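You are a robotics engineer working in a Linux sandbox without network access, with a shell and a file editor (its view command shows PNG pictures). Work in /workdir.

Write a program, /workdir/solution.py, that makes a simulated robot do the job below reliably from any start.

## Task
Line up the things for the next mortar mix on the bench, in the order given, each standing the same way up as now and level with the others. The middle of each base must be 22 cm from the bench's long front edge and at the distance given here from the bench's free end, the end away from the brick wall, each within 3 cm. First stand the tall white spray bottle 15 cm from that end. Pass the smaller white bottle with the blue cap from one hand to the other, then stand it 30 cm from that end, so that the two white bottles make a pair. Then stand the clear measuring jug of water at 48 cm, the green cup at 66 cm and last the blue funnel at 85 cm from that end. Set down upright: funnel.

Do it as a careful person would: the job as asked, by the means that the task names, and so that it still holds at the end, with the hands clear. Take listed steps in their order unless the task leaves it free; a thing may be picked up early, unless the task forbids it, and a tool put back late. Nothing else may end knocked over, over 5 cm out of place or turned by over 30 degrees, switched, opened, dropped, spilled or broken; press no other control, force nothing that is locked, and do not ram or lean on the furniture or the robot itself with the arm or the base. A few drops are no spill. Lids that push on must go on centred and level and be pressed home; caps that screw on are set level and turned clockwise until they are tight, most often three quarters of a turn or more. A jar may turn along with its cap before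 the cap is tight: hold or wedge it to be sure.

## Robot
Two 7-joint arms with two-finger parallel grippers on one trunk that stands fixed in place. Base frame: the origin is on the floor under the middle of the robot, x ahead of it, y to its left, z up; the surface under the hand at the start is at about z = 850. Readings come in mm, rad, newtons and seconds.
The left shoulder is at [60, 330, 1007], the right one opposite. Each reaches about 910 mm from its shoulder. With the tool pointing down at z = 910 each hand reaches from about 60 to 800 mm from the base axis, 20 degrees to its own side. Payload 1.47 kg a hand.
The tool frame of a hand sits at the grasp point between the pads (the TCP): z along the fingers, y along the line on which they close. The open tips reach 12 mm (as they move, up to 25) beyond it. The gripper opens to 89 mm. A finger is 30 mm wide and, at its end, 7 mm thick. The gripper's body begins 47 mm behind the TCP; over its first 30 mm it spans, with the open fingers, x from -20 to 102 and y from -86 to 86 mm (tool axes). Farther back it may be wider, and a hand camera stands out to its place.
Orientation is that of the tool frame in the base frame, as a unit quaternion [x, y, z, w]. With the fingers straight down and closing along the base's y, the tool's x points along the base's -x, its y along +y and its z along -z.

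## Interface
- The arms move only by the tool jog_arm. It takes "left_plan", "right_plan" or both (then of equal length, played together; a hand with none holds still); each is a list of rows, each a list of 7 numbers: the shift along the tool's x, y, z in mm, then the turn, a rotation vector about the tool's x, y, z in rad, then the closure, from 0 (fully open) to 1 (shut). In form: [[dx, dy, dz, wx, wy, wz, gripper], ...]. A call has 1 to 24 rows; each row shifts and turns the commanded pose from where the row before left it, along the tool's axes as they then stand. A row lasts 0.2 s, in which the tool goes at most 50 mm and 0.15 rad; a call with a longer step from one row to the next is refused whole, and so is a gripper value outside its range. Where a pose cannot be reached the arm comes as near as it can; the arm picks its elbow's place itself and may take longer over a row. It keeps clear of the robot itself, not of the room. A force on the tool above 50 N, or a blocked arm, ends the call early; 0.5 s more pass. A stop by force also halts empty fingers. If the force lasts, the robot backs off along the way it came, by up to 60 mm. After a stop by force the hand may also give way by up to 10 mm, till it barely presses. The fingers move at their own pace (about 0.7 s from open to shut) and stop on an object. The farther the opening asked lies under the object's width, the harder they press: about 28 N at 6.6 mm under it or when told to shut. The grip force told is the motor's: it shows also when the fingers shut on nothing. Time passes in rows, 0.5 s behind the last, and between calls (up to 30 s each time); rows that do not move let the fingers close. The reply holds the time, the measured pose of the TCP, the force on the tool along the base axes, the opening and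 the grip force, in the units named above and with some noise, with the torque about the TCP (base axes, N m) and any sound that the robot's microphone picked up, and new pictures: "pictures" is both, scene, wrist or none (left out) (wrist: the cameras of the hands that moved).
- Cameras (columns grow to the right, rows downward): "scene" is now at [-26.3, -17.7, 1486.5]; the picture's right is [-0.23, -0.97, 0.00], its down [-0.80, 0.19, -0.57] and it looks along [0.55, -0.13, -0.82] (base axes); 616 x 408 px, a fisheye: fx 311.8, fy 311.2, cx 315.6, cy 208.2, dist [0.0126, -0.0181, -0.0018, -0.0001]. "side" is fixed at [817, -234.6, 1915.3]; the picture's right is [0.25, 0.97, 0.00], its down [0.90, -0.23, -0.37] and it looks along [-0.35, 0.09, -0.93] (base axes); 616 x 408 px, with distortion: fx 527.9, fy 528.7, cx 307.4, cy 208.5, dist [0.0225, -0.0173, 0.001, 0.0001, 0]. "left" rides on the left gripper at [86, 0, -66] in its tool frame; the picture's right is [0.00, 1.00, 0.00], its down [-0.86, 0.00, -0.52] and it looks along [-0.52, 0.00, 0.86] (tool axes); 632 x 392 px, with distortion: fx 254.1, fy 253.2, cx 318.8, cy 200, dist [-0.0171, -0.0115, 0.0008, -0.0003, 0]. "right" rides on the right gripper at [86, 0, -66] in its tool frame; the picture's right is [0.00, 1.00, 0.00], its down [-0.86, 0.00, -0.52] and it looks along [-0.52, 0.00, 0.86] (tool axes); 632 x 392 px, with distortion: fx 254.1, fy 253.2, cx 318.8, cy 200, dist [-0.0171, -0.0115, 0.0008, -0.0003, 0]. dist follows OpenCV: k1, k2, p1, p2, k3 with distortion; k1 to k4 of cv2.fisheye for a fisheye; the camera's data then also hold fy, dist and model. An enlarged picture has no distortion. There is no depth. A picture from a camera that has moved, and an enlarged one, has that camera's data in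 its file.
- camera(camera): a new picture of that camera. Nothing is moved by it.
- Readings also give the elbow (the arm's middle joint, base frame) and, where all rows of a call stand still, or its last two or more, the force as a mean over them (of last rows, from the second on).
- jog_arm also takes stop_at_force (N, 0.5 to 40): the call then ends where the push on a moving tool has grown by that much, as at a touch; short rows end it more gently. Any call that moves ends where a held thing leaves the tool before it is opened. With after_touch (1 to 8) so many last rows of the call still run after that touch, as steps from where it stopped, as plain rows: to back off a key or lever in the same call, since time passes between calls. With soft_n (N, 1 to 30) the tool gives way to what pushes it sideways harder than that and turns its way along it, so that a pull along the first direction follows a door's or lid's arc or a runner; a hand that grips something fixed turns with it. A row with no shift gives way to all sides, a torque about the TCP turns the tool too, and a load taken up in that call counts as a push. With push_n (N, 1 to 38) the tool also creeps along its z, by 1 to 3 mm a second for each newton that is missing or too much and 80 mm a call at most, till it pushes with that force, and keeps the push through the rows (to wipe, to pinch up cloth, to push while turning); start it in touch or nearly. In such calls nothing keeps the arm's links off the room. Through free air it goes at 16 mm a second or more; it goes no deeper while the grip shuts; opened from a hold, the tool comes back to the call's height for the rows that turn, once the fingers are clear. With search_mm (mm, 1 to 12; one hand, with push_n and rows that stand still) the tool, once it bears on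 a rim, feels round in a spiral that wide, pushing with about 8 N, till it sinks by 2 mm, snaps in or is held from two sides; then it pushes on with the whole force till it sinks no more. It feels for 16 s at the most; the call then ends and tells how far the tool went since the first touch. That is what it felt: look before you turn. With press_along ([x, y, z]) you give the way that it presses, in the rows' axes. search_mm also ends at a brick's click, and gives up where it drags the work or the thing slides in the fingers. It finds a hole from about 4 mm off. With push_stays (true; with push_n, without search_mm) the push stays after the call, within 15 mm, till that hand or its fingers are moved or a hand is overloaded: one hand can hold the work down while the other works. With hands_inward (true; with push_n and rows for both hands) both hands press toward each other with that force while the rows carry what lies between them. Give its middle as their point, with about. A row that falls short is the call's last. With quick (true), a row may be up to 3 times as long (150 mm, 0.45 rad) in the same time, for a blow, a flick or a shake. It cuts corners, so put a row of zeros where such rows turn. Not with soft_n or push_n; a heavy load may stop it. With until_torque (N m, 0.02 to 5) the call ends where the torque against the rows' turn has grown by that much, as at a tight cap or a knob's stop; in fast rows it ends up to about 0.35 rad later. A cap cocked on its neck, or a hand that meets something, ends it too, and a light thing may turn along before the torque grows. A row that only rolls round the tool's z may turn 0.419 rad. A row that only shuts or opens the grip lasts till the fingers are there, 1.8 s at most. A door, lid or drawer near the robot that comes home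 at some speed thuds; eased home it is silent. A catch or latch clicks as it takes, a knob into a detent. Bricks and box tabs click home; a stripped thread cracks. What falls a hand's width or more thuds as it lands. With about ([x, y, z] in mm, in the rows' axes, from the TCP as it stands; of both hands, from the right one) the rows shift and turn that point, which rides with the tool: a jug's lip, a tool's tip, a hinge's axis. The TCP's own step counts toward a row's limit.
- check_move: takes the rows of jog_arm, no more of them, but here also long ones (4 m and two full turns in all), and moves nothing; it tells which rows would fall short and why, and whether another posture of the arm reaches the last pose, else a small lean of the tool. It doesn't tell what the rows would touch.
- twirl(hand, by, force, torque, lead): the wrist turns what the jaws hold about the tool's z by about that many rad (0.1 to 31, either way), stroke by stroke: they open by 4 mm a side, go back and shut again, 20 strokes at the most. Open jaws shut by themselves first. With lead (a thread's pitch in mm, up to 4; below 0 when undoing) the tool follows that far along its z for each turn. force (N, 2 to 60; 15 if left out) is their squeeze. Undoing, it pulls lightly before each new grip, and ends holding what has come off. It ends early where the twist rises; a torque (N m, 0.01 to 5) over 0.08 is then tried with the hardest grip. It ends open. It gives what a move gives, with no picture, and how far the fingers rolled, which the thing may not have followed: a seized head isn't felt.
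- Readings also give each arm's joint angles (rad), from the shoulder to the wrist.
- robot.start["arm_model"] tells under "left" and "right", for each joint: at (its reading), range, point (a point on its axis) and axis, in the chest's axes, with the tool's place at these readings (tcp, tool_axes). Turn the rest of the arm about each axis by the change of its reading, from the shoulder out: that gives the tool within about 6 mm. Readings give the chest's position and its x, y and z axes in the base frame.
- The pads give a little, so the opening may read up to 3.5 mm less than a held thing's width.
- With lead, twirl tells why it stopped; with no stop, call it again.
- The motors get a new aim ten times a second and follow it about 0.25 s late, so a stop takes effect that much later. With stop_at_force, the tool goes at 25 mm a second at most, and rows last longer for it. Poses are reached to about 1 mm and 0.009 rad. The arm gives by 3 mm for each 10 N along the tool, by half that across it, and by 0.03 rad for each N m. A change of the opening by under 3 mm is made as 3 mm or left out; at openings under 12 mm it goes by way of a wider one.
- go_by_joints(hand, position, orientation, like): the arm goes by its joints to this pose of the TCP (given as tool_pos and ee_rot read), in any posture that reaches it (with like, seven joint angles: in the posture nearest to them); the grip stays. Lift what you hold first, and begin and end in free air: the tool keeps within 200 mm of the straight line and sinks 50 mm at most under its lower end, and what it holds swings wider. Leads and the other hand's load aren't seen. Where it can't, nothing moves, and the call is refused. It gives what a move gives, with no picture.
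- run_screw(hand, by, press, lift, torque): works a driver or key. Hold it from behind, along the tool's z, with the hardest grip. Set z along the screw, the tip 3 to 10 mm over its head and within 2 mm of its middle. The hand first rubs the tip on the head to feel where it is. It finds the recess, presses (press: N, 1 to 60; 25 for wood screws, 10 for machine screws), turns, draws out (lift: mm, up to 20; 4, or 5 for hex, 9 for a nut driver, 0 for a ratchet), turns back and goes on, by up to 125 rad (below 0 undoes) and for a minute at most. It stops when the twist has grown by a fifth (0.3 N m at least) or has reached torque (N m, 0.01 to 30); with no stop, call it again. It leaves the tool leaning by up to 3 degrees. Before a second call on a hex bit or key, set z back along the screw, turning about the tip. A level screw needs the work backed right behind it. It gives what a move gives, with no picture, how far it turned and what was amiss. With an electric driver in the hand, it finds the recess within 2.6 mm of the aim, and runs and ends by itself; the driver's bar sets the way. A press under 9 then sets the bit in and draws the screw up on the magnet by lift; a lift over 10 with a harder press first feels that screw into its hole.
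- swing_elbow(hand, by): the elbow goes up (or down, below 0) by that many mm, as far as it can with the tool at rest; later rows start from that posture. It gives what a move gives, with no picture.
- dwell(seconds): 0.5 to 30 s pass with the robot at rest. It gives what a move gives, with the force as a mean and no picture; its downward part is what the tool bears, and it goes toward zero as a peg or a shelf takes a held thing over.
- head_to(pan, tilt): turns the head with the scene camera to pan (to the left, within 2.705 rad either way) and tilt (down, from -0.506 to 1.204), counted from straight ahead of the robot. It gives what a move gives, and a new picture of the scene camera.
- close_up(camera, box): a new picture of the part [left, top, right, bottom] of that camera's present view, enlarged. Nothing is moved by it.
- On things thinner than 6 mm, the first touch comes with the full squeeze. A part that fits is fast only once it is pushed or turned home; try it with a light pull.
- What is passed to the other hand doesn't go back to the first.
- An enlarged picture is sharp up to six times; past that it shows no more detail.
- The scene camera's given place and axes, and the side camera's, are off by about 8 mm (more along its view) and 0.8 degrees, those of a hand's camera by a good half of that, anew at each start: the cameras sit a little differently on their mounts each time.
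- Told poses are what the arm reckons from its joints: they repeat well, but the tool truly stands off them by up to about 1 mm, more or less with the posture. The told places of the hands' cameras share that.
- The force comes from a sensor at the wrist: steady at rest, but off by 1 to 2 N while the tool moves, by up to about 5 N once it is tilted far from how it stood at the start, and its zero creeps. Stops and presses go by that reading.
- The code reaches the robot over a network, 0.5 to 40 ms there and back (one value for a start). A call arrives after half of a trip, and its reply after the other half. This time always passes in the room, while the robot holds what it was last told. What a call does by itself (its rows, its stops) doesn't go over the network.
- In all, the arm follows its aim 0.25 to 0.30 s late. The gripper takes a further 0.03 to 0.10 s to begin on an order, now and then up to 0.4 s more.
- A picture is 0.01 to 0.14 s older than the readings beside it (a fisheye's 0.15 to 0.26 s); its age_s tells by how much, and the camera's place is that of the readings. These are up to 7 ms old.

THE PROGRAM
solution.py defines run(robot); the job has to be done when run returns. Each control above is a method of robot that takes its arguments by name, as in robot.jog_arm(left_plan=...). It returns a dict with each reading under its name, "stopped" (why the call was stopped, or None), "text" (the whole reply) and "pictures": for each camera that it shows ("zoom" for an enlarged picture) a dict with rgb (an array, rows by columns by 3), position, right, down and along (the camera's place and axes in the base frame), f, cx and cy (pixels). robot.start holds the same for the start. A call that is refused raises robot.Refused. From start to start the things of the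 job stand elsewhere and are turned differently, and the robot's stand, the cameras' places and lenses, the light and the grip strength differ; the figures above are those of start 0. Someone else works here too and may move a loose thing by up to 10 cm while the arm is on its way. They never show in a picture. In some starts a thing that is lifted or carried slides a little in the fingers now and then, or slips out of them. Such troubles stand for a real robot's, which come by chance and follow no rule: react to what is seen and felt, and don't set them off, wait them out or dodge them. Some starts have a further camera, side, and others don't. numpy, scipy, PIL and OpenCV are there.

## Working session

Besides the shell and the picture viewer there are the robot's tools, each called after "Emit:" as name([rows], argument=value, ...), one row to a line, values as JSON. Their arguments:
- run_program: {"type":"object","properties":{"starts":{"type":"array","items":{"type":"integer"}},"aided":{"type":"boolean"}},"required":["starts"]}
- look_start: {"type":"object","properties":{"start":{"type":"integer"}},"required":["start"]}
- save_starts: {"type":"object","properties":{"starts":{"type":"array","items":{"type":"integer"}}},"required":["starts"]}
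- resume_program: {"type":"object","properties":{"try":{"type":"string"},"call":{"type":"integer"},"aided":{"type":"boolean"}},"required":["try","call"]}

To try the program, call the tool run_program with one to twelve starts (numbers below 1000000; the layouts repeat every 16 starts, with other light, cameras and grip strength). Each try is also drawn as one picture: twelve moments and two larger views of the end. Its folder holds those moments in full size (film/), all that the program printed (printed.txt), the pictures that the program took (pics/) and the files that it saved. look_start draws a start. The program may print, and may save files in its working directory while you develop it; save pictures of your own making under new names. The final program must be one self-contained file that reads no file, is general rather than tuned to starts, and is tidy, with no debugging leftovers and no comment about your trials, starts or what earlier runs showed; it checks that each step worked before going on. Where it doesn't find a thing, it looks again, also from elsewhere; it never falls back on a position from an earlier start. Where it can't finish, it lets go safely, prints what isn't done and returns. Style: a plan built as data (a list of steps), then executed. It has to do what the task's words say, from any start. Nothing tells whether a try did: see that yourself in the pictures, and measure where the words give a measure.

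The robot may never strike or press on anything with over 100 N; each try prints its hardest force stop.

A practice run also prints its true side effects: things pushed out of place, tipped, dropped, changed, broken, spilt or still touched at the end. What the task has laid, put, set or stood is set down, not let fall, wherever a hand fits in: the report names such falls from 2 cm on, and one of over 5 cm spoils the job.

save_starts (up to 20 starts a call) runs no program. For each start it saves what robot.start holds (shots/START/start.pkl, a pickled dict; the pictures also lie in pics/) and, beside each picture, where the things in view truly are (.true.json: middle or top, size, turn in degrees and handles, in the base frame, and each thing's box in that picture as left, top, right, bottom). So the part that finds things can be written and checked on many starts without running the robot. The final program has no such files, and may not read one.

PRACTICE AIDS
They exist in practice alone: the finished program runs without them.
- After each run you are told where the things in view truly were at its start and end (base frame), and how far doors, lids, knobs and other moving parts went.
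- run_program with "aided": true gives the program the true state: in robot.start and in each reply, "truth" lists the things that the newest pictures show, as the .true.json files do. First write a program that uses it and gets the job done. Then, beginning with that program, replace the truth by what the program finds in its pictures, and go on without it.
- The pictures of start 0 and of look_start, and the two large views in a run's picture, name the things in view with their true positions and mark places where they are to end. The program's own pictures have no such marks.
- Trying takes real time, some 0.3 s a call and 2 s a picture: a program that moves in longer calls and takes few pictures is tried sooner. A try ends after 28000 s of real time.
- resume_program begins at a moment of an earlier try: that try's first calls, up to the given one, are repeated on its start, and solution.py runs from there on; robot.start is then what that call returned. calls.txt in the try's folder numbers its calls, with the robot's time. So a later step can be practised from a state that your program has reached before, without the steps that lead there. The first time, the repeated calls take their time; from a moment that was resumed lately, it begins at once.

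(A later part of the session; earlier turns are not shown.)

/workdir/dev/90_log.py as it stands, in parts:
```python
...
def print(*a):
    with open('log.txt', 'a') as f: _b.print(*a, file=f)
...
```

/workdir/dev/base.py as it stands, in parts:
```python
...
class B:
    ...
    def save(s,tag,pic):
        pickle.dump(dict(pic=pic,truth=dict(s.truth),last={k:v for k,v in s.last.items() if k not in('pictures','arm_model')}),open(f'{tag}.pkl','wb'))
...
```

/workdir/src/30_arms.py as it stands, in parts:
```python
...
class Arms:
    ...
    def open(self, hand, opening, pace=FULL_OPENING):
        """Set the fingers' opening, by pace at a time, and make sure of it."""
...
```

Emit:
run_program(starts=[2000,2001,2002,2003,2004,2005,2006,2007,2008,2009,2010,2011])

```text
start 2000: the program ran to its end; ended at 275 s after 212 calls; force stops 0; side effects: none; picture: runs/030_start2000/film.png
truly, at the start (base frame, mm): spray bottle middle [524.0, -43.0, 985.0], turned -90.0 degrees; front of the bench top [440.0, -450.0, 850.0], turned -90.0 degrees; plasticiser bottle middle [526.0, -365.0, 932.0], turned -39.0 degrees; measuring jug middle [665.0, -216.0, 922.0], turned -90.0 degrees; mixing cup middle [447.0, -552.0, 893.0], turned 2.0 degrees; funnel middle [390.0, -166.0, 912.0], turned -90.0 degrees; spray bottle trigger middle [524.0, -6.0, 1075.0], turned to -0.0 degrees (shut 0.0, open 20.0); bottle cap middle [526.0, -365.0, 1010.0], turned -39.0 degrees; bench scale tare button middle [716.0, 50.0, 914.0], slid to -0.0 (shut 0.0, open 2.0)
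truly, at the end (base frame, mm): spray bottle middle [524.0, 299.0, 985.0], turned -90.0 degrees; front of the bench top [440.0, -450.0, 850.0], turned -90.0 degrees; plasticiser bottle middle [531.0, 150.0, 932.0], turned -37.0 degrees; measuring jug middle [526.0, -43.0, 922.0], turned -87.0 degrees; mixing cup middle [529.0, -211.0, 893.0], turned 4.0 degrees; funnel middle [529.0, -410.0, 912.0], turned -90.0 degrees; spray bottle trigger middle [524.0, 335.0, 1075.0], turned to -0.0 degrees (shut 0.0, open 20.0); bottle cap middle [531.0, 150.0, 1010.0], turned -37.0 degrees
truly, parts that move: spray bottle trigger turns from 0 (shut) to 20 (open) degrees: -0 at the start, -0 to -0 on the way, -0 at the end; bench scale tare button slides from 0 (shut) to 2 (open) mm: -0 at the start, -0 to -0 on the way, -0 at the end; power isolator turns from -90 (shut) to 0 (open) degrees: 0 at the start, 0 to 0 on the way, 0 at the end; belt direction switch turns from -40 (shut) to 40 (open) degrees: 40 at the start, 40 to 40 on the way, 40 at the end; belt speed dial turns from -60 (shut) to 60 (open) degrees: 0 at the start, 0 to 0 on the way, 0 at the end; agitator switch turns from -40 (shut) to 40 (open) degrees: -40 at the start, -40 to -40 on the way, -40 at the end; count reset button slides from 0 (shut) to 5 (open) mm: -0 at the start, -0 to -0 on the way, -0 at the end; stop button slides from 0 (shut) to 5 (open) mm: -0 at the start, -0 to -0 on the way, -0 at the end
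spray bottle: the left hand stopped 8 mm short (None)
Done: stand the spray bottle
Done: pass the small bottle
Done: stand the jug
Done: stand the cup
Done: stand the funnel

start 2001: the program ran to its end; ended at 257 s after 192 calls; force stops 0; side effects: none; picture: runs/030_start2001/film.png
truly, at the start (base frame, mm): spray bottle middle [498.0, 94.0, 985.0], turned -90.0 degrees; front of the bench top [490.0, -400.0, 850.0], turned -90.0 degrees; plasticiser bottle middle [410.0, -271.0, 932.0], turned -112.0 degrees; measuring jug middle [678.0, -188.0, 922.0], turned -90.0 degrees; mixing cup middle [566.0, -541.0, 893.0], turned 124.0 degrees; funnel middle [440.0, -130.0, 912.0], turned -90.0 degrees; spray bottle trigger middle [498.0, 131.0, 1075.0], turned to -0.0 degrees (shut 0.0, open 20.0); bottle cap middle [410.0, -271.0, 1010.0], turned -112.0 degrees
truly, at the end (base frame, mm): spray bottle middle [579.0, 354.0, 985.0], turned -90.0 degrees; front of the bench top [490.0, -400.0, 850.0], turned -90.0 degrees; plasticiser bottle middle [578.0, 201.0, 932.0], turned -112.0 degrees; measuring jug middle [577.0, 8.0, 922.0], turned -88.0 degrees; mixing cup middle [581.0, -161.0, 893.0], turned 126.0 degrees; funnel middle [581.0, -361.0, 912.0], turned -90.0 degrees; spray bottle trigger middle [579.0, 390.0, 1075.0], turned to -0.0 degrees (shut 0.0, open 20.0); bottle cap middle [578.0, 201.0, 1010.0], turned -112.0 degrees
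truly, parts that move: spray bottle trigger turns from 0 (shut) to 20 (open) degrees: -0 at the start, -0 to -0 on the way, -0 at the end; bench scale tare button slides from 0 (shut) to 2 (open) mm: -0 at the start, -0 to -0 on the way, -0 at the end; power isolator turns from -90 (shut) to 0 (open) degrees: 0 at the start, 0 to 0 on the way, 0 at the end; belt direction switch turns from -40 (shut) to 40 (open) degrees: 40 at the start, 40 to 40 on the way, 40 at the end; belt speed dial turns from -60 (shut) to 60 (open) degrees: 0 at the start, 0 to 0 on the way, 0 at the end; start button slides from 0 (shut) to 5 (open) mm: -0 at the start, -0 to -0 on the way, -0 at the end; stop button slides from 0 (shut) to 5 (open) mm: -0 at the start, -0 to -0 on the way, -0 at the end; agitator switch turns from -40 (shut) to 40 (open) degrees: -40 at the start, -40 to -40 on the way, -40 at the end
Done: stand the spray bottle
Done: pass the small bottle
Done: stand the jug
Done: stand the cup
Done: stand the funnel

start 2002: the program ran to its end; ended at 253 s after 190 calls; force stops 0; side effects: none; picture: runs/030_start2002/film.png
truly, at the start (base frame, mm): spray bottle middle [448.0, 221.0, 985.0], turned -90.0 degrees; front of the bench top [490.0, -350.0, 850.0], turned -90.0 degrees; plasticiser bottle middle [525.0, -252.0, 932.0], turned -86.0 degrees; measuring jug middle [652.0, -173.0, 922.0], turned -90.0 degrees; mixing cup middle [489.0, -431.0, 893.0], turned -79.0 degrees; funnel middle [438.0, -44.0, 912.0], turned 177.0 degrees; spray bottle trigger middle [448.0, 258.0, 1075.0], turned to -0.0 degrees (shut 0.0, open 20.0); bottle cap middle [525.0, -252.0, 1010.0], turned -86.0 degrees
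truly, at the end (base frame, mm): spray bottle middle [581.0, 402.0, 985.0], turned -90.0 degrees; front of the bench top [490.0, -350.0, 850.0], turned -90.0 degrees; plasticiser bottle middle [580.0, 252.0, 932.0], turned -86.0 degrees; measuring jug middle [578.0, 59.0, 922.0], turned -91.0 degrees; mixing cup middle [583.0, -107.0, 893.0], turned -79.0 degrees; funnel middle [573.0, -295.0, 912.0], turned 177.0 degrees; spray bottle trigger middle [581.0, 438.0, 1075.0], turned to -0.0 degrees (shut 0.0, open 20.0); bottle cap middle [580.0, 252.0, 1010.0], turned -86.0 degrees
truly, parts that move: spray bottle trigger turns from 0 (shut) to 20 (open) degrees: -0 at the start, -0 to -0 on the way, -0 at the end; bench scale tare button slides from 0 (shut) to 2 (open) mm: -0 at the start, -0 to -0 on the way, -0 at the end; belt direction switch turns from -40 (shut) to 40 (open) degrees: 40 at the start, 40 to 40 on the way, 40 at the end; belt speed dial turns from -60 (shut) to 60 (open) degrees: 0 at the start, 0 to 0 on the way, 0 at the end; power isolator turns from -90 (shut) to 0 (open) degrees: 0 at the start, 0 to 0 on the way, 0 at the end; agitator switch turns from -40 (shut) to 40 (open) degrees: -40 at the start, -40 to -40 on the way, -40 at the end; stop button slides from 0 (shut) to 5 (open) mm: -0 at the start, -0 to -0 on the way, -0 at the end; count reset button slides from 0 (shut) to 5 (open) mm: -0 at the start, -0 to -0 on the way, -0 at the end
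Done: stand the spray bottle
Done: pass the small bottle
Done: stand the jug
Done: stand the cup
Done: stand the funnel

start 2003: the program ran to its end; ended at 256 s after 189 calls; force stops 0; side effects: none; picture: runs/030_start2003/film.png
truly, at the start (base frame, mm): spray bottle middle [384.0, 324.0, 985.0], turned -90.0 degrees; front of the bench top [490.0, -350.0, 850.0], turned -90.0 degrees; plasticiser bottle middle [437.0, -225.0, 932.0], turned 95.0 degrees; measuring jug middle [714.0, -117.0, 922.0], turned -90.0 degrees; mixing cup middle [544.0, -460.0, 893.0], turned -55.0 degrees; funnel middle [409.0, -70.0, 912.0], turned -86.0 degrees; spray bottle trigger middle [384.0, 360.0, 1075.0], turned to -0.0 degrees (shut 0.0, open 20.0); bottle cap middle [437.0, -225.0, 1010.0], turned 95.0 degrees
truly, at the end (base frame, mm): spray bottle middle [580.0, 401.0, 985.0], turned -90.0 degrees; front of the bench top [490.0, -350.0, 850.0], turned -90.0 degrees; plasticiser bottle middle [580.0, 250.0, 932.0], turned 100.0 degrees; measuring jug middle [582.0, 58.0, 922.0], turned -91.0 degrees; mixing cup middle [584.0, -109.0, 893.0], turned -57.0 degrees; funnel middle [582.0, -309.0, 912.0], turned -86.0 degrees; spray bottle trigger middle [580.0, 438.0, 1075.0], turned to -0.0 degrees (shut 0.0, open 20.0); bottle cap middle [580.0, 250.0, 1010.0], turned 100.0 degrees
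truly, parts that move: spray bottle trigger turns from 0 (shut) to 20 (open) degrees: -0 at the start, -0 to -0 on the way, -0 at the end; bench scale tare button slides from 0 (shut) to 2 (open) mm: -0 at the start, -0 to -0 on the way, -0 at the end; power isolator turns from -90 (shut) to 0 (open) degrees: 0 at the start, 0 to 0 on the way, 0 at the end; belt direction switch turns from -40 (shut) to 40 (open) degrees: 40 at the start, 40 to 40 on the way, 40 at the end; start button slides from 0 (shut) to 5 (open) mm: -0 at the start, -0 to -0 on the way, -0 at the end; stop button slides from 0 (shut) to 5 (open) mm: -0 at the start, -0 to -0 on the way, -0 at the end; belt speed dial turns from -60 (shut) to 60 (open) degrees: 0 at the start, 0 to 0 on the way, 0 at the end; count reset button slides from 0 (shut) to 5 (open) mm: -0 at the start, -0 to -0 on the way, -0 at the end
Done: stand the spray bottle
Done: pass the small bottle
Done: stand the jug
Done: stand the cup
Done: stand the funnel

start 2004: the program ran to its end; ended at 283 s after 213 calls; force stops 0; side effects: none; picture: runs/030_start2004/film.png
truly, at the start (base frame, mm): spray bottle middle [476.0, 199.0, 985.0], turned -90.0 degrees; front of the bench top [490.0, -350.0, 850.0], turned -90.0 degrees; plasticiser bottle middle [580.0, -337.0, 932.0], turned -120.0 degrees; measuring jug middle [708.0, -149.0, 922.0], turned -90.0 degrees; mixing cup middle [529.0, -477.0, 893.0], turned -126.0 degrees; funnel middle [440.0, -85.0, 912.0], turned -90.0 degrees; spray bottle trigger middle [476.0, 236.0, 1075.0], turned to -0.0 degrees (shut 0.0, open 20.0); bottle cap middle [580.0, -337.0, 1010.0], turned -120.0 degrees
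truly, at the end (base frame, mm): spray bottle middle [578.0, 403.0, 985.0], turned -90.0 degrees; front of the bench top [490.0, -350.0, 850.0], turned -90.0 degrees; plasticiser bottle middle [580.0, 250.0, 932.0], turned -127.0 degrees; measuring jug middle [577.0, 53.0, 922.0], turned -93.0 degrees; mixing cup middle [580.0, -110.0, 893.0], turned -123.0 degrees; funnel middle [580.0, -308.0, 912.0], turned -90.0 degrees; spray bottle trigger middle [578.0, 439.0, 1075.0], turned to -0.0 degrees (shut 0.0, open 20.0); bottle cap middle [580.0, 250.0, 1010.0], turned -127.0 degrees
truly, parts that move: spray bottle trigger turns from 0 (shut) to 20 (open) degrees: -0 at the start, -0 to -0 on the way, -0 at the end; bench scale tare button slides from 0 (shut) to 2 (open) mm: -0 at the start, -0 to -0 on the way, -0 at the end; belt speed dial turns from -60 (shut) to 60 (open) degrees: 0 at the start, 0 to 0 on the way, 0 at the end; agitator switch turns from -40 (shut) to 40 (open) degrees: -40 at the start, -40 to -40 on the way, -40 at the end; belt direction switch turns from -40 (shut) to 40 (open) degrees: 40 at the start, 40 to 40 on the way, 40 at the end; emergency stop slides from 0 (shut) to 8 (open) mm: 0 at the start, 0 to 0 on the way, 0 at the end; count reset button slides from 0 (shut) to 5 (open) mm: -0 at the start, -0 to -0 on the way, -0 at the end; power isolator turns from -90 (shut) to 0 (open) degrees: 0 at the start, 0 to 0 on the way, 0 at the end
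small bottle: the right hand stopped 1 mm short (stopped in row 5 (right hand): the held thing left the tool; the commanded pose is now the measured one)
Done: stand the spray bottle
Done: pass the small bottle
Done: stand the jug
Done: stand the cup
Done: stand the funnel

start 2005: the program ran to its end; ended at 263 s after 192 calls; force stops 0; side effects: none; picture: runs/030_start2005/film.png
truly, at the start (base frame, mm): spray bottle middle [657.0, 5.0, 985.0], turned -90.0 degrees; front of the bench top [540.0, -400.0, 850.0], turned -90.0 degrees; plasticiser bottle middle [477.0, -254.0, 932.0], turned 4.0 degrees; measuring jug middle [773.0, -144.0, 922.0], turned -90.0 degrees; mixing cup middle [579.0, -472.0, 893.0], turned 33.0 degrees; funnel middle [490.0, -90.0, 912.0], turned -90.0 degrees; bottle cap middle [477.0, -254.0, 1010.0], turned 4.0 degrees; spray bottle trigger middle [657.0, 42.0, 1075.0], turned to -0.0 degrees (shut 0.0, open 20.0)
truly, at the end (base frame, mm): spray bottle middle [632.0, 353.0, 985.0], turned -90.0 degrees; front of the bench top [540.0, -400.0, 850.0], turned -90.0 degrees; plasticiser bottle middle [631.0, 199.0, 932.0], turned 3.0 degrees; measuring jug middle [629.0, 9.0, 922.0], turned -89.0 degrees; mixing cup middle [629.0, -159.0, 893.0], turned 34.0 degrees; funnel middle [630.0, -359.0, 912.0], turned -90.0 degrees; spray bottle trigger middle [632.0, 390.0, 1075.0], turned to -0.0 degrees (shut 0.0, open 20.0); bottle cap middle [631.0, 199.0, 1010.0], turned 3.0 degrees
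truly, parts that move: spray bottle trigger turns from 0 (shut) to 20 (open) degrees: -0 at the start, -0 to -0 on the way, -0 at the end; bench scale tare button slides from 0 (shut) to 2 (open) mm: -0 at the start, -0 to -0 on the way, -0 at the end; power isolator turns from -90 (shut) to 0 (open) degrees: 0 at the start, 0 to 0 on the way, 0 at the end; mortar pump slides from 0 (shut) to 35 (open) mm: -0 at the start, -0 to -0 on the way, -0 at the end; start button slides from 0 (shut) to 5 (open) mm: -0 at the start, -0 to -0 on the way, -0 at the end; belt direction switch turns from -40 (shut) to 40 (open) degrees: 40 at the start, 40 to 40 on the way, 40 at the end; stop button slides from 0 (shut) to 5 (open) mm: -0 at the start, -0 to -0 on the way, -0 at the end; belt speed dial turns from -60 (shut) to 60 (open) degrees: 0 at the start, 0 to 0 on the way, 0 at the end
Done: stand the spray bottle
Done: pass the small bottle
Done: stand the jug
Done: stand the cup
Done: stand the funnel

start 2006: the program ran to its end; ended at 265 s after 203 calls; force stops 0; side effects: none; picture: runs/030_start2006/film.png
truly, at the start (base frame, mm): spray bottle middle [413.0, 160.0, 985.0], turned -90.0 degrees; front of the bench top [440.0, -350.0, 850.0], turned -90.0 degrees; plasticiser bottle middle [402.0, -371.0, 932.0], turned 8.0 degrees; measuring jug middle [604.0, -159.0, 922.0], turned -90.0 degrees; mixing cup middle [515.0, -386.0, 893.0], turned 85.0 degrees; funnel middle [390.0, -74.0, 912.0], turned -90.0 degrees; spray bottle trigger middle [413.0, 197.0, 1075.0], turned to -0.0 degrees (shut 0.0, open 20.0); bottle cap middle [402.0, -371.0, 1010.0], turned 8.0 degrees; bench scale tare button middle [716.0, 150.0, 914.0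], slid to -0.0 (shut 0.0, open 2.0)
truly, at the end (base frame, mm): spray bottle middle [527.0, 404.0, 985.0], turned -90.0 degrees; front of the bench top [440.0, -350.0, 850.0], turned -90.0 degrees; plasticiser bottle middle [526.0, 252.0, 932.0], turned 8.0 degrees; measuring jug middle [523.0, 58.0, 922.0], turned -91.0 degrees; mixing cup middle [527.0, -108.0, 893.0], turned 82.0 degrees; funnel middle [529.0, -308.0, 912.0], turned -90.0 degrees; spray bottle trigger middle [528.0, 441.0, 1075.0], turned to -0.0 degrees (shut 0.0, open 20.0); bottle cap middle [526.0, 252.0, 1010.0], turned 8.0 degrees
truly, parts that move: spray bottle trigger turns from 0 (shut) to 20 (open) degrees: -0 at the start, -0 to -0 on the way, -0 at the end; bench scale tare button slides from 0 (shut) to 2 (open) mm: -0 at the start, -0 to -0 on the way, -0 at the end; power isolator turns from -90 (shut) to 0 (open) degrees: 0 at the start, 0 to 0 on the way, 0 at the end; belt direction switch turns from -40 (shut) to 40 (open) degrees: 40 at the start, 40 to 40 on the way, 40 at the end; belt speed dial turns from -60 (shut) to 60 (open) degrees: 0 at the start, 0 to 0 on the way, 0 at the end; start button slides from 0 (shut) to 5 (open) mm: -0 at the start, -0 to -0 on the way, -0 at the end; stop button slides from 0 (shut) to 5 (open) mm: -0 at the start, -0 to -0 on the way, -0 at the end; emergency stop slides from 0 (shut) to 8 (open) mm: 0 at the start, 0 to 0 on the way, 0 at the end
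cup: the cup is not between the fingers
Done: stand the spray bottle
Done: pass the small bottle
Done: stand the jug
Done: stand the cup
Done: stand the funnel

start 2007: the program ran to its end; ended at 262 s after 189 calls; force stops 0; side effects: none; picture: runs/030_start2007/film.png
truly, at the start (base frame, mm): spray bottle middle [515.0, 225.0, 985.0], turned -90.0 degrees; front of the bench top [490.0, -350.0, 850.0], turned -90.0 degrees; plasticiser bottle middle [576.0, -305.0, 932.0], turned 163.0 degrees; measuring jug middle [646.0, -117.0, 922.0], turned -90.0 degrees; mixing cup middle [573.0, -452.0, 893.0], turned 18.0 degrees; funnel middle [440.0, -75.0, 912.0], turned -90.0 degrees; bottle cap middle [576.0, -305.0, 1010.0], turned 163.0 degrees; spray bottle trigger middle [515.0, 262.0, 1075.0], turned to -0.0 degrees (shut 0.0, open 20.0)
truly, at the end (base frame, mm): spray bottle middle [580.0, 402.0, 985.0], turned -90.0 degrees; front of the bench top [490.0, -350.0, 850.0], turned -90.0 degrees; plasticiser bottle middle [579.0, 251.0, 932.0], turned 164.0 degrees; measuring jug middle [578.0, 55.0, 922.0], turned -91.0 degrees; mixing cup middle [580.0, -110.0, 893.0], turned 18.0 degrees; funnel middle [582.0, -309.0, 912.0], turned -90.0 degrees; spray bottle trigger middle [579.0, 438.0, 1075.0], turned to -0.0 degrees (shut 0.0, open 20.0); bottle cap middle [579.0, 251.0, 1010.0], turned 164.0 degrees
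truly, parts that move: spray bottle trigger turns from 0 (shut) to 20 (open) degrees: -0 at the start, -0 to -0 on the way, -0 at the end; bench scale tare button slides from 0 (shut) to 2 (open) mm: -0 at the start, -0 to -0 on the way, -0 at the end; belt speed dial turns from -60 (shut) to 60 (open) degrees: 0 at the start, 0 to 0 on the way, 0 at the end; belt direction switch turns from -40 (shut) to 40 (open) degrees: 40 at the start, 40 to 40 on the way, 40 at the end; agitator switch turns from -40 (shut) to 40 (open) degrees: -40 at the start, -40 to -40 on the way, -40 at the end; emergency stop slides from 0 (shut) to 8 (open) mm: 0 at the start, 0 to 0 on the way, 0 at the end; power isolator turns from -90 (shut) to 0 (open) degrees: 0 at the start, 0 to 0 on the way, 0 at the end; count reset button slides from 0 (shut) to 5 (open) mm: -0 at the start, -0 to -0 on the way, -0 at the end
Done: stand the spray bottle
Done: pass the small bottle
Done: stand the jug
Done: stand the cup
Done: stand the funnel

start 2008: the program ran to its end; ended at 263 s after 193 calls; force stops 0; side effects: none; picture: runs/030_start2008/film.png
truly, at the start (base frame, mm): spray bottle middle [491.0, 4.0, 985.0], turned -90.0 degrees; front of the bench top [440.0, -450.0, 850.0], turned -90.0 degrees; plasticiser bottle middle [359.0, -461.0, 932.0], turned 88.0 degrees; measuring jug middle [655.0, -196.0, 922.0], turned -90.0 degrees; mixing cup middle [513.0, -565.0, 893.0], turned 33.0 degrees; funnel middle [390.0, -152.0, 912.0], turned -90.0 degrees; spray bottle trigger middle [491.0, 41.0, 1075.0], turned to -0.0 degrees (shut 0.0, open 20.0); bottle cap middle [359.0, -461.0, 1010.0], turned 88.0 degrees; bench scale tare button middle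 [716.0, 50.0, 914.0], slid to -0.0 (shut 0.0, open 2.0)
truly, at the end (base frame, mm): spray bottle middle [529.0, 302.0, 985.0], turned -90.0 degrees; front of the bench top [440.0, -450.0, 850.0], turned -90.0 degrees; plasticiser bottle middle [529.0, 152.0, 932.0], turned 88.0 degrees; measuring jug middle [526.0, -40.0, 922.0], turned -89.0 degrees; mixing cup middle [529.0, -209.0, 893.0], turned 33.0 degrees; funnel middle [531.0, -408.0, 912.0], turned -90.0 degrees; spray bottle trigger middle [529.0, 339.0, 1075.0], turned to -0.0 degrees (shut 0.0, open 20.0); bottle cap middle [529.0, 152.0, 1010.0], turned 88.0 degrees
truly, parts that move: spray bottle trigger turns from 0 (shut) to 20 (open) degrees: -0 at the start, -0 to -0 on the way, -0 at the end; bench scale tare button slides from 0 (shut) to 2 (open) mm: -0 at the start, -0 to -0 on the way, -0 at the end; power isolator turns from -90 (shut) to 0 (open) degrees: 0 at the start, 0 to 0 on the way, 0 at the end; belt direction switch turns from -40 (shut) to 40 (open) degrees: 40 at the start, 40 to 40 on the way, 40 at the end; belt speed dial turns from -60 (shut) to 60 (open) degrees: 0 at the start, 0 to 0 on the way, 0 at the end; start button slides from 0 (shut) to 5 (open) mm: -0 at the start, -0 to -0 on the way, -0 at the end; stop button slides from 0 (shut) to 5 (open) mm: -0 at the start, -0 to -0 on the way, -0 at the end; mortar pump slides from 0 (shut) to 35 (open) mm: -0 at the start, -0 to -0 on the way, -0 at the end
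Done: stand the spray bottle
Done: pass the small bottle
Done: stand the jug
Done: stand the cup
Done: stand the funnel

start 2009: the program ran to its end; ended at 252 s after 189 calls; force stops 0; side effects: none; picture: runs/030_start2009/film.png
truly, at the start (base frame, mm): spray bottle middle [597.0, 134.0, 985.0], turned -90.0 degrees; front of the bench top [490.0, -350.0, 850.0], turned -90.0 degrees; plasticiser bottle middle [509.0, -262.0, 932.0], turned 54.0 degrees; measuring jug middle [639.0, -183.0, 922.0], turned -90.0 degrees; mixing cup middle [569.0, -453.0, 893.0], turned -18.0 degrees; funnel middle [408.0, 5.0, 912.0], turned 94.0 degrees; bottle cap middle [509.0, -262.0, 1010.0], turned 54.0 degrees; spray bottle trigger middle [597.0, 171.0, 1075.0], turned to -0.0 degrees (shut 0.0, open 20.0)
truly, at the end (base frame, mm): spray bottle middle [578.0, 402.0, 985.0], turned -90.0 degrees; front of the bench top [490.0, -350.0, 850.0], turned -90.0 degrees; plasticiser bottle middle [580.0, 250.0, 932.0], turned 54.0 degrees; measuring jug middle [575.0, 53.0, 922.0], turned -92.0 degrees; mixing cup middle [580.0, -109.0, 893.0], turned -22.0 degrees; funnel middle [579.0, -288.0, 912.0], turned 98.0 degrees; spray bottle trigger middle [578.0, 439.0, 1075.0], turned to -0.0 degrees (shut 0.0, open 20.0); bottle cap middle [580.0, 250.0, 1010.0], turned 54.0 degrees
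truly, parts that move: spray bottle trigger turns from 0 (shut) to 20 (open) degrees: -0 at the start, -0 to -0 on the way, -0 at the end; bench scale tare button slides from 0 (shut) to 2 (open) mm: -0 at the start, -0 to -0 on the way, -0 at the end; belt direction switch turns from -40 (shut) to 40 (open) degrees: 40 at the start, 40 to 40 on the way, 40 at the end; belt speed dial turns from -60 (shut) to 60 (open) degrees: 0 at the start, 0 to 0 on the way, 0 at the end; power isolator turns from -90 (shut) to 0 (open) degrees: 0 at the start, 0 to 0 on the way, 0 at the end; agitator switch turns from -40 (shut) to 40 (open) degrees: -40 at the start, -40 to -40 on the way, -40 at the end; emergency stop slides from 0 (shut) to 8 (open) mm: 0 at the start, 0 to 0 on the way, 0 at the end; count reset button slides from 0 (shut) to 5 (open) mm: -0 at the start, -0 to -0 on the way, -0 at the end
Done: stand the spray bottle
Done: pass the small bottle
Done: stand the jug
Done: stand the cup
Done: stand the funnel

start 2010: the program ran to its end; ended at 277 s after 211 calls; force stops 0; side effects: none; picture: runs/030_start2010/film.png
truly, at the start (base frame, mm): spray bottle middle [626.0, 196.0, 985.0], turned -90.0 degrees; front of the bench top [540.0, -350.0, 850.0], turned -90.0 degrees; plasticiser bottle middle [632.0, -235.0, 932.0], turned 105.0 degrees; measuring jug middle [779.0, -110.0, 922.0], turned -90.0 degrees; mixing cup middle [562.0, -398.0, 893.0], turned -51.0 degrees; funnel middle [480.0, -51.0, 912.0], turned 94.0 degrees; bottle cap middle [632.0, -235.0, 1010.0], turned 105.0 degrees
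truly, at the end (base frame, mm): spray bottle middle [625.0, 403.0, 985.0], turned -89.0 degrees; front of the bench top [540.0, -350.0, 850.0], turned -90.0 degrees; plasticiser bottle middle [631.0, 252.0, 932.0], turned 104.0 degrees; measuring jug middle [629.0, 60.0, 922.0], turned -90.0 degrees; mixing cup middle [631.0, -107.0, 893.0], turned -50.0 degrees; funnel middle [629.0, -288.0, 912.0], turned 94.0 degrees; spray bottle trigger middle [625.0, 440.0, 1075.0], turned to -0.0 degrees (shut 0.0, open 20.0); bottle cap middle [631.0, 252.0, 1010.0], turned 104.0 degrees
truly, parts that move: spray bottle trigger turns from 0 (shut) to 20 (open) degrees: -0 at the start, -0 to -0 on the way, -0 at the end; bench scale tare button slides from 0 (shut) to 2 (open) mm: -0 at the start, -0 to -0 on the way, -0 at the end; belt direction switch turns from -40 (shut) to 40 (open) degrees: 40 at the start, 40 to 40 on the way, 40 at the end; belt speed dial turns from -60 (shut) to 60 (open) degrees: 0 at the start, 0 to 0 on the way, 0 at the end; power isolator turns from -90 (shut) to 0 (open) degrees: 0 at the start, 0 to 0 on the way, 0 at the end; agitator switch turns from -40 (shut) to 40 (open) degrees: -40 at the start, -40 to -40 on the way, -40 at the end; stop button slides from 0 (shut) to 5 (open) mm: -0 at the start, -0 to -0 on the way, -0 at the end; count reset button slides from 0 (shut) to 5 (open) mm: -0 at the start, -0 to -0 on the way, -0 at the end
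Done: stand the spray bottle
Done: pass the small bottle
Done: stand the jug
Done: stand the cup
Done: stand the funnel

start 2011: the program ran to its end; ended at 251 s after 186 calls; force stops 0; side effects: none; picture: runs/030_start2011/film.png
truly, at the start (base frame, mm): spray bottle middle [413.0, 193.0, 985.0], turned -90.0 degrees; front of the bench top [490.0, -400.0, 850.0], turned -90.0 degrees; plasticiser bottle middle [437.0, -246.0, 932.0], turned -39.0 degrees; measuring jug middle [696.0, -166.0, 922.0], turned -90.0 degrees; mixing cup middle [469.0, -422.0, 893.0], turned 9.0 degrees; funnel middle [424.0, -69.0, 912.0], turned -29.0 degrees; spray bottle trigger middle [413.0, 230.0, 1075.0], turned to -0.0 degrees (shut 0.0, open 20.0); bottle cap middle [437.0, -246.0, 1010.0], turned -39.0 degrees
truly, at the end (base frame, mm): spray bottle middle [580.0, 352.0, 985.0], turned -90.0 degrees; front of the bench top [490.0, -400.0, 850.0], turned -90.0 degrees; plasticiser bottle middle [580.0, 199.0, 932.0], turned -39.0 degrees; measuring jug middle [578.0, 6.0, 922.0], turned -88.0 degrees; mixing cup middle [577.0, -160.0, 893.0], turned 7.0 degrees; funnel middle [589.0, -354.0, 912.0], turned -29.0 degrees; spray bottle trigger middle [580.0, 388.0, 1075.0], turned to -0.0 degrees (shut 0.0, open 20.0); bottle cap middle [580.0, 199.0, 1010.0], turned -39.0 degrees
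truly, parts that move: spray bottle trigger turns from 0 (shut) to 20 (open) degrees: -0 at the start, -0 to -0 on the way, -0 at the end; bench scale tare button slides from 0 (shut) to 2 (open) mm: -0 at the start, -0 to -0 on the way, -0 at the end; power isolator turns from -90 (shut) to 0 (open) degrees: 0 at the start, 0 to 0 on the way, 0 at the end; belt direction switch turns from -40 (shut) to 40 (open) degrees: 40 at the start, 40 to 40 on the way, 40 at the end; start button slides from 0 (shut) to 5 (open) mm: -0 at the start, -0 to -0 on the way, -0 at the end; stop button slides from 0 (shut) to 5 (open) mm: -0 at the start, -0 to -0 on the way, -0 at the end; belt speed dial turns from -60 (shut) to 60 (open) degrees: 0 at the start, 0 to 0 on the way, 0 at the end; count reset button slides from 0 (shut) to 5 (open) mm: -0 at the start, -0 to -0 on the way, -0 at the end
Done: stand the spray bottle
Done: pass the small bottle
Done: stand the jug
Done: stand the cup
Done: stand the funnel
```

```bash
cd /workdir && cat > dev/measure.py <<'EOF'
import numpy as np, sys
OFF=[-2.5,0,14.5,0,10]; D=[150,300,480,660,850]
worst=0
for line in sys.stdin:
    v=line.split()
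    if not v: continue
    s,tx,ty=v[0],float(v[1]),float(v[2]); r=np.array(v[3:],float).reshape(5,3); out=[]
    for (x,y,yaw),o,d in zip(r,OFF,D):
        x-=o*np.cos(np.radians(yaw)); y-=o*np.sin(np.radians(yaw))
        e=np.hypot(x-(tx+90),y-(ty+900-d)); worst=max(worst,e); out.append(f'{e:4.1f}')
    print(s,*out)
print('worst',round(worst,1))
EOF
python dev/measure.py <<'EOF'
2000 440 -450 524 299 -90 531 150 -37 526 -43 -87 529 -211 4 529 -410 -90
2001 490 -400 579 354 -90 578 201 -112 577 8 -88 581 -161 126 581 -361 -90
2002 490 -350 581 402 -90 580 252 -86 578 59 -91 583 -107 -79 573 -295 177
2003 490 -350 580 401 -90 580 250 100 582 58 -91 584 -109 -57 582 -309 -86
2004 490 -350 578 403 -90 580 250 -127 577 53 -93 580 -110 -123 580 -308 -90
2005 540 -400 632 353 -90 631 199 3 629 9 -89 629 -159 34 630 -359 -90
2006 440 -350 527 404 -90 526 252 8 523 58 -91 527 -108 82 529 -308 -90
2007 490 -350 580 402 -90 579 251 164 578 55 -91 580 -110 18 582 -309 -90
2008 440 -450 529 302 -90 529 152 88 526 -40 -89 529 -209 33 531 -408 -90
2009 490 -350 578 402 -90 580 250 54 575 53 -92 580 -109 -22 579 -288 98
2010 540 -350 625 403 -89 631 252 104 629 60 -90 631 -107 -50 629 -288 94
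2011 490 -400 580 352 -90 580 199 -39 578 6 -88 577 -160 7 589 -354 -29
EOF
sed -n 28,66p runs/030_start2000/calls.txt | tr '\n' ';'; echo; ls runs/030_start2000/pics | grep png | sed -n 14,30p | tr '\n' ' '; echo; ls runs/030_start2006/pics | grep png | tail -28 | tr '\n' ' '
```

```text
2000  6.9  1.0  5.0  1.4  1.0
2001  1.8  2.2  4.3  1.4  1.4
2002  1.1  2.0  3.9  4.2  5.4
2003  1.5  0.0  3.4  4.1  1.6
2004  2.1  0.0  3.4  0.0  2.0
2005  2.1  1.4  3.7  1.4  1.0
2006  3.4  4.5  7.2  3.6  2.2
2007  0.5  1.4  1.8  0.0  2.2
2008  1.1  2.2  6.2  1.4  2.2
2009  2.1  0.0  5.1  1.0  2.1
2010  5.0  2.2  4.6  3.2  2.0
2011  0.5  1.0  2.6  3.0  0.9
worst 7.2
28 63.1 s jog_arm;29 63.3 s check_move;30 67.2 s jog_arm;31 67.2 s camera;32 68.9 s jog_arm;33 72.2 s jog_arm;34 72.2 s camera;35 73.5 s jog_arm;36 74.8 s jog_arm;37 74.8 s camera;38 75.0 s close_up;39 75.3 s check_move;40 76.5 s jog_arm;41 77.7 s jog_arm;42 78.7 s dwell;43 79.9 s jog_arm;44 82.8 s jog_arm;45 82.8 s check_move;46 84.1 s jog_arm;47 84.1 s camera;48 84.2 s camera;49 84.3 s close_up;50 84.6 s check_move;51 84.8 s check_move;52 85.8 s jog_arm;53 85.8 s camera;54 86.6 s jog_arm;55 90.0 s jog_arm;56 90.0 s camera;57 91.8 s jog_arm;58 93.1 s jog_arm;59 93.1 s camera;60 93.3 s close_up;61 93.6 s check_move;62 94.8 s jog_arm;63 96.1 s jog_arm;64 97.2 s jog_arm;65 98.4 s jog_arm;66 99.5 s jog_arm;
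030_zoom.png 037_left.png 040_left.png 044_scene.png 045_zoom.png 055_left.png 056_scene.png 057_zoom.png 061_left.png 065_left.png 068_scene.png 069_zoom.png 083_left.png 084_scene.png 085_zoom.png 094_right.png 098_right.png 
125_zoom.png 133_right.png 136_right.png 139_scene.png 152_right.png 153_zoom.png 154_scene.png 155_zoom.png 159_right.png 163_right.png 164_zoom.png 169_scene.png 170_zoom.png 174_right.png 177_right.png 178_zoom.png 181_scene.png 182_zoom.png 193_right.png 194_scene.png 195_zoom.png 200_right.png 203_right.png 206_scene.png 207_zoom.png 221_right.png 224_scene.png 225_zoom.png 
```

View /workdir/runs/030_start2000/film.png

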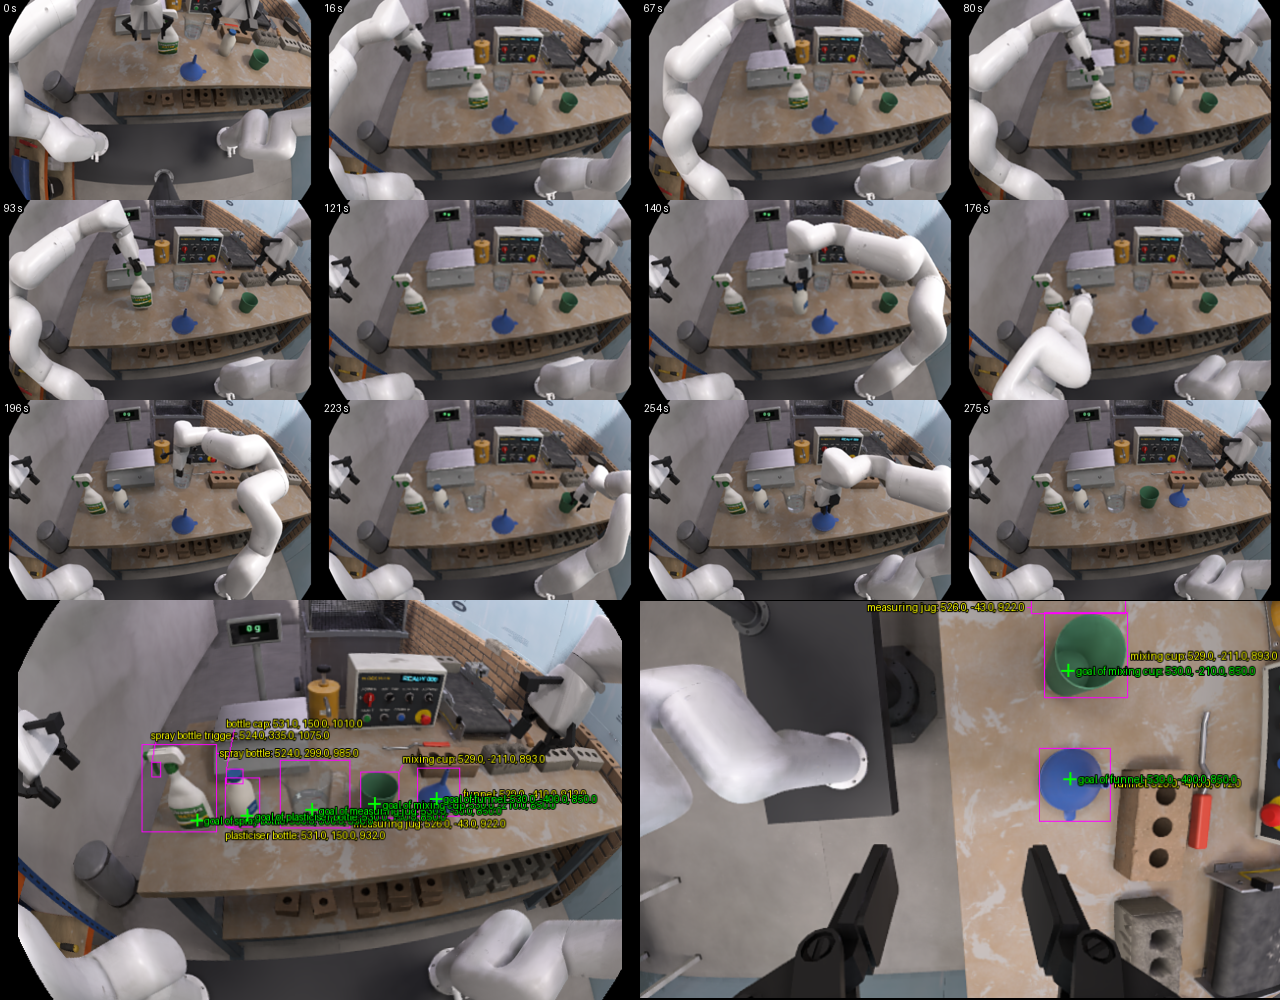

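```bash
cd /workdir && ls runs/030_start2004/pics | grep png | sed -n 19,32p | tr '\n' ' '; python - <<'EOF'
from PIL import Image
import glob
def row(d,names): return [Image.open(f'runs/{d}/pics/{n}.png').convert('RGB') for n in names]
a=row('030_start2006',['154_scene','159_right','163_right','169_scene'])
r=sorted(glob.glob('runs/030_start2004/pics/*_right.png'))
r=[f for f in r if int(f.split('/')[-1][:3])>40][:4]; print(r)
b=[Image.open(f).convert('RGB') for f in r]
W=Image.new('RGB',(1600,530))
for j,ims in enumerate((a,b)):
    for i,im in enumerate(ims):
        im.thumbnail((400,265)); W.paste(im,(i*400,j*265))
W.save('dev/o.png')
EOF
```

```text
057_left.png 058_scene.png 059_zoom.png 068_right.png 072_right.png 081_right.png 082_scene.png 083_zoom.png 089_right.png 092_right.png 096_scene.png 097_zoom.png 115_left.png 116_zoom.png ['runs/030_start2004/pics/068_right.png', 'runs/030_start2004/pics/072_right.png', 'runs/030_start2004/pics/081_right.png', 'runs/030_start2004/pics/089_right.png']
```

View /workdir/dev/o.png

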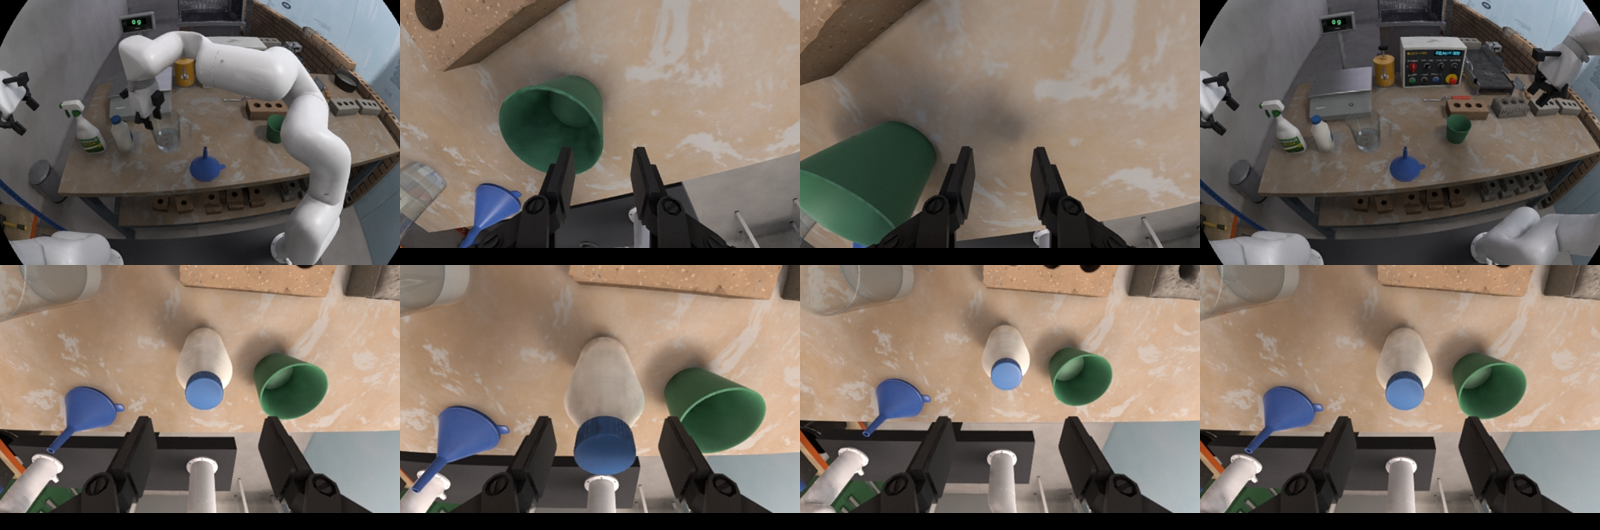

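```bash
cd /workdir && cmp solution.py dev/final_v3.py && echo same && grep -nE "open\(['\"]|pickle|truth|import os|start[0-9]" solution.py
```

```text
same
```

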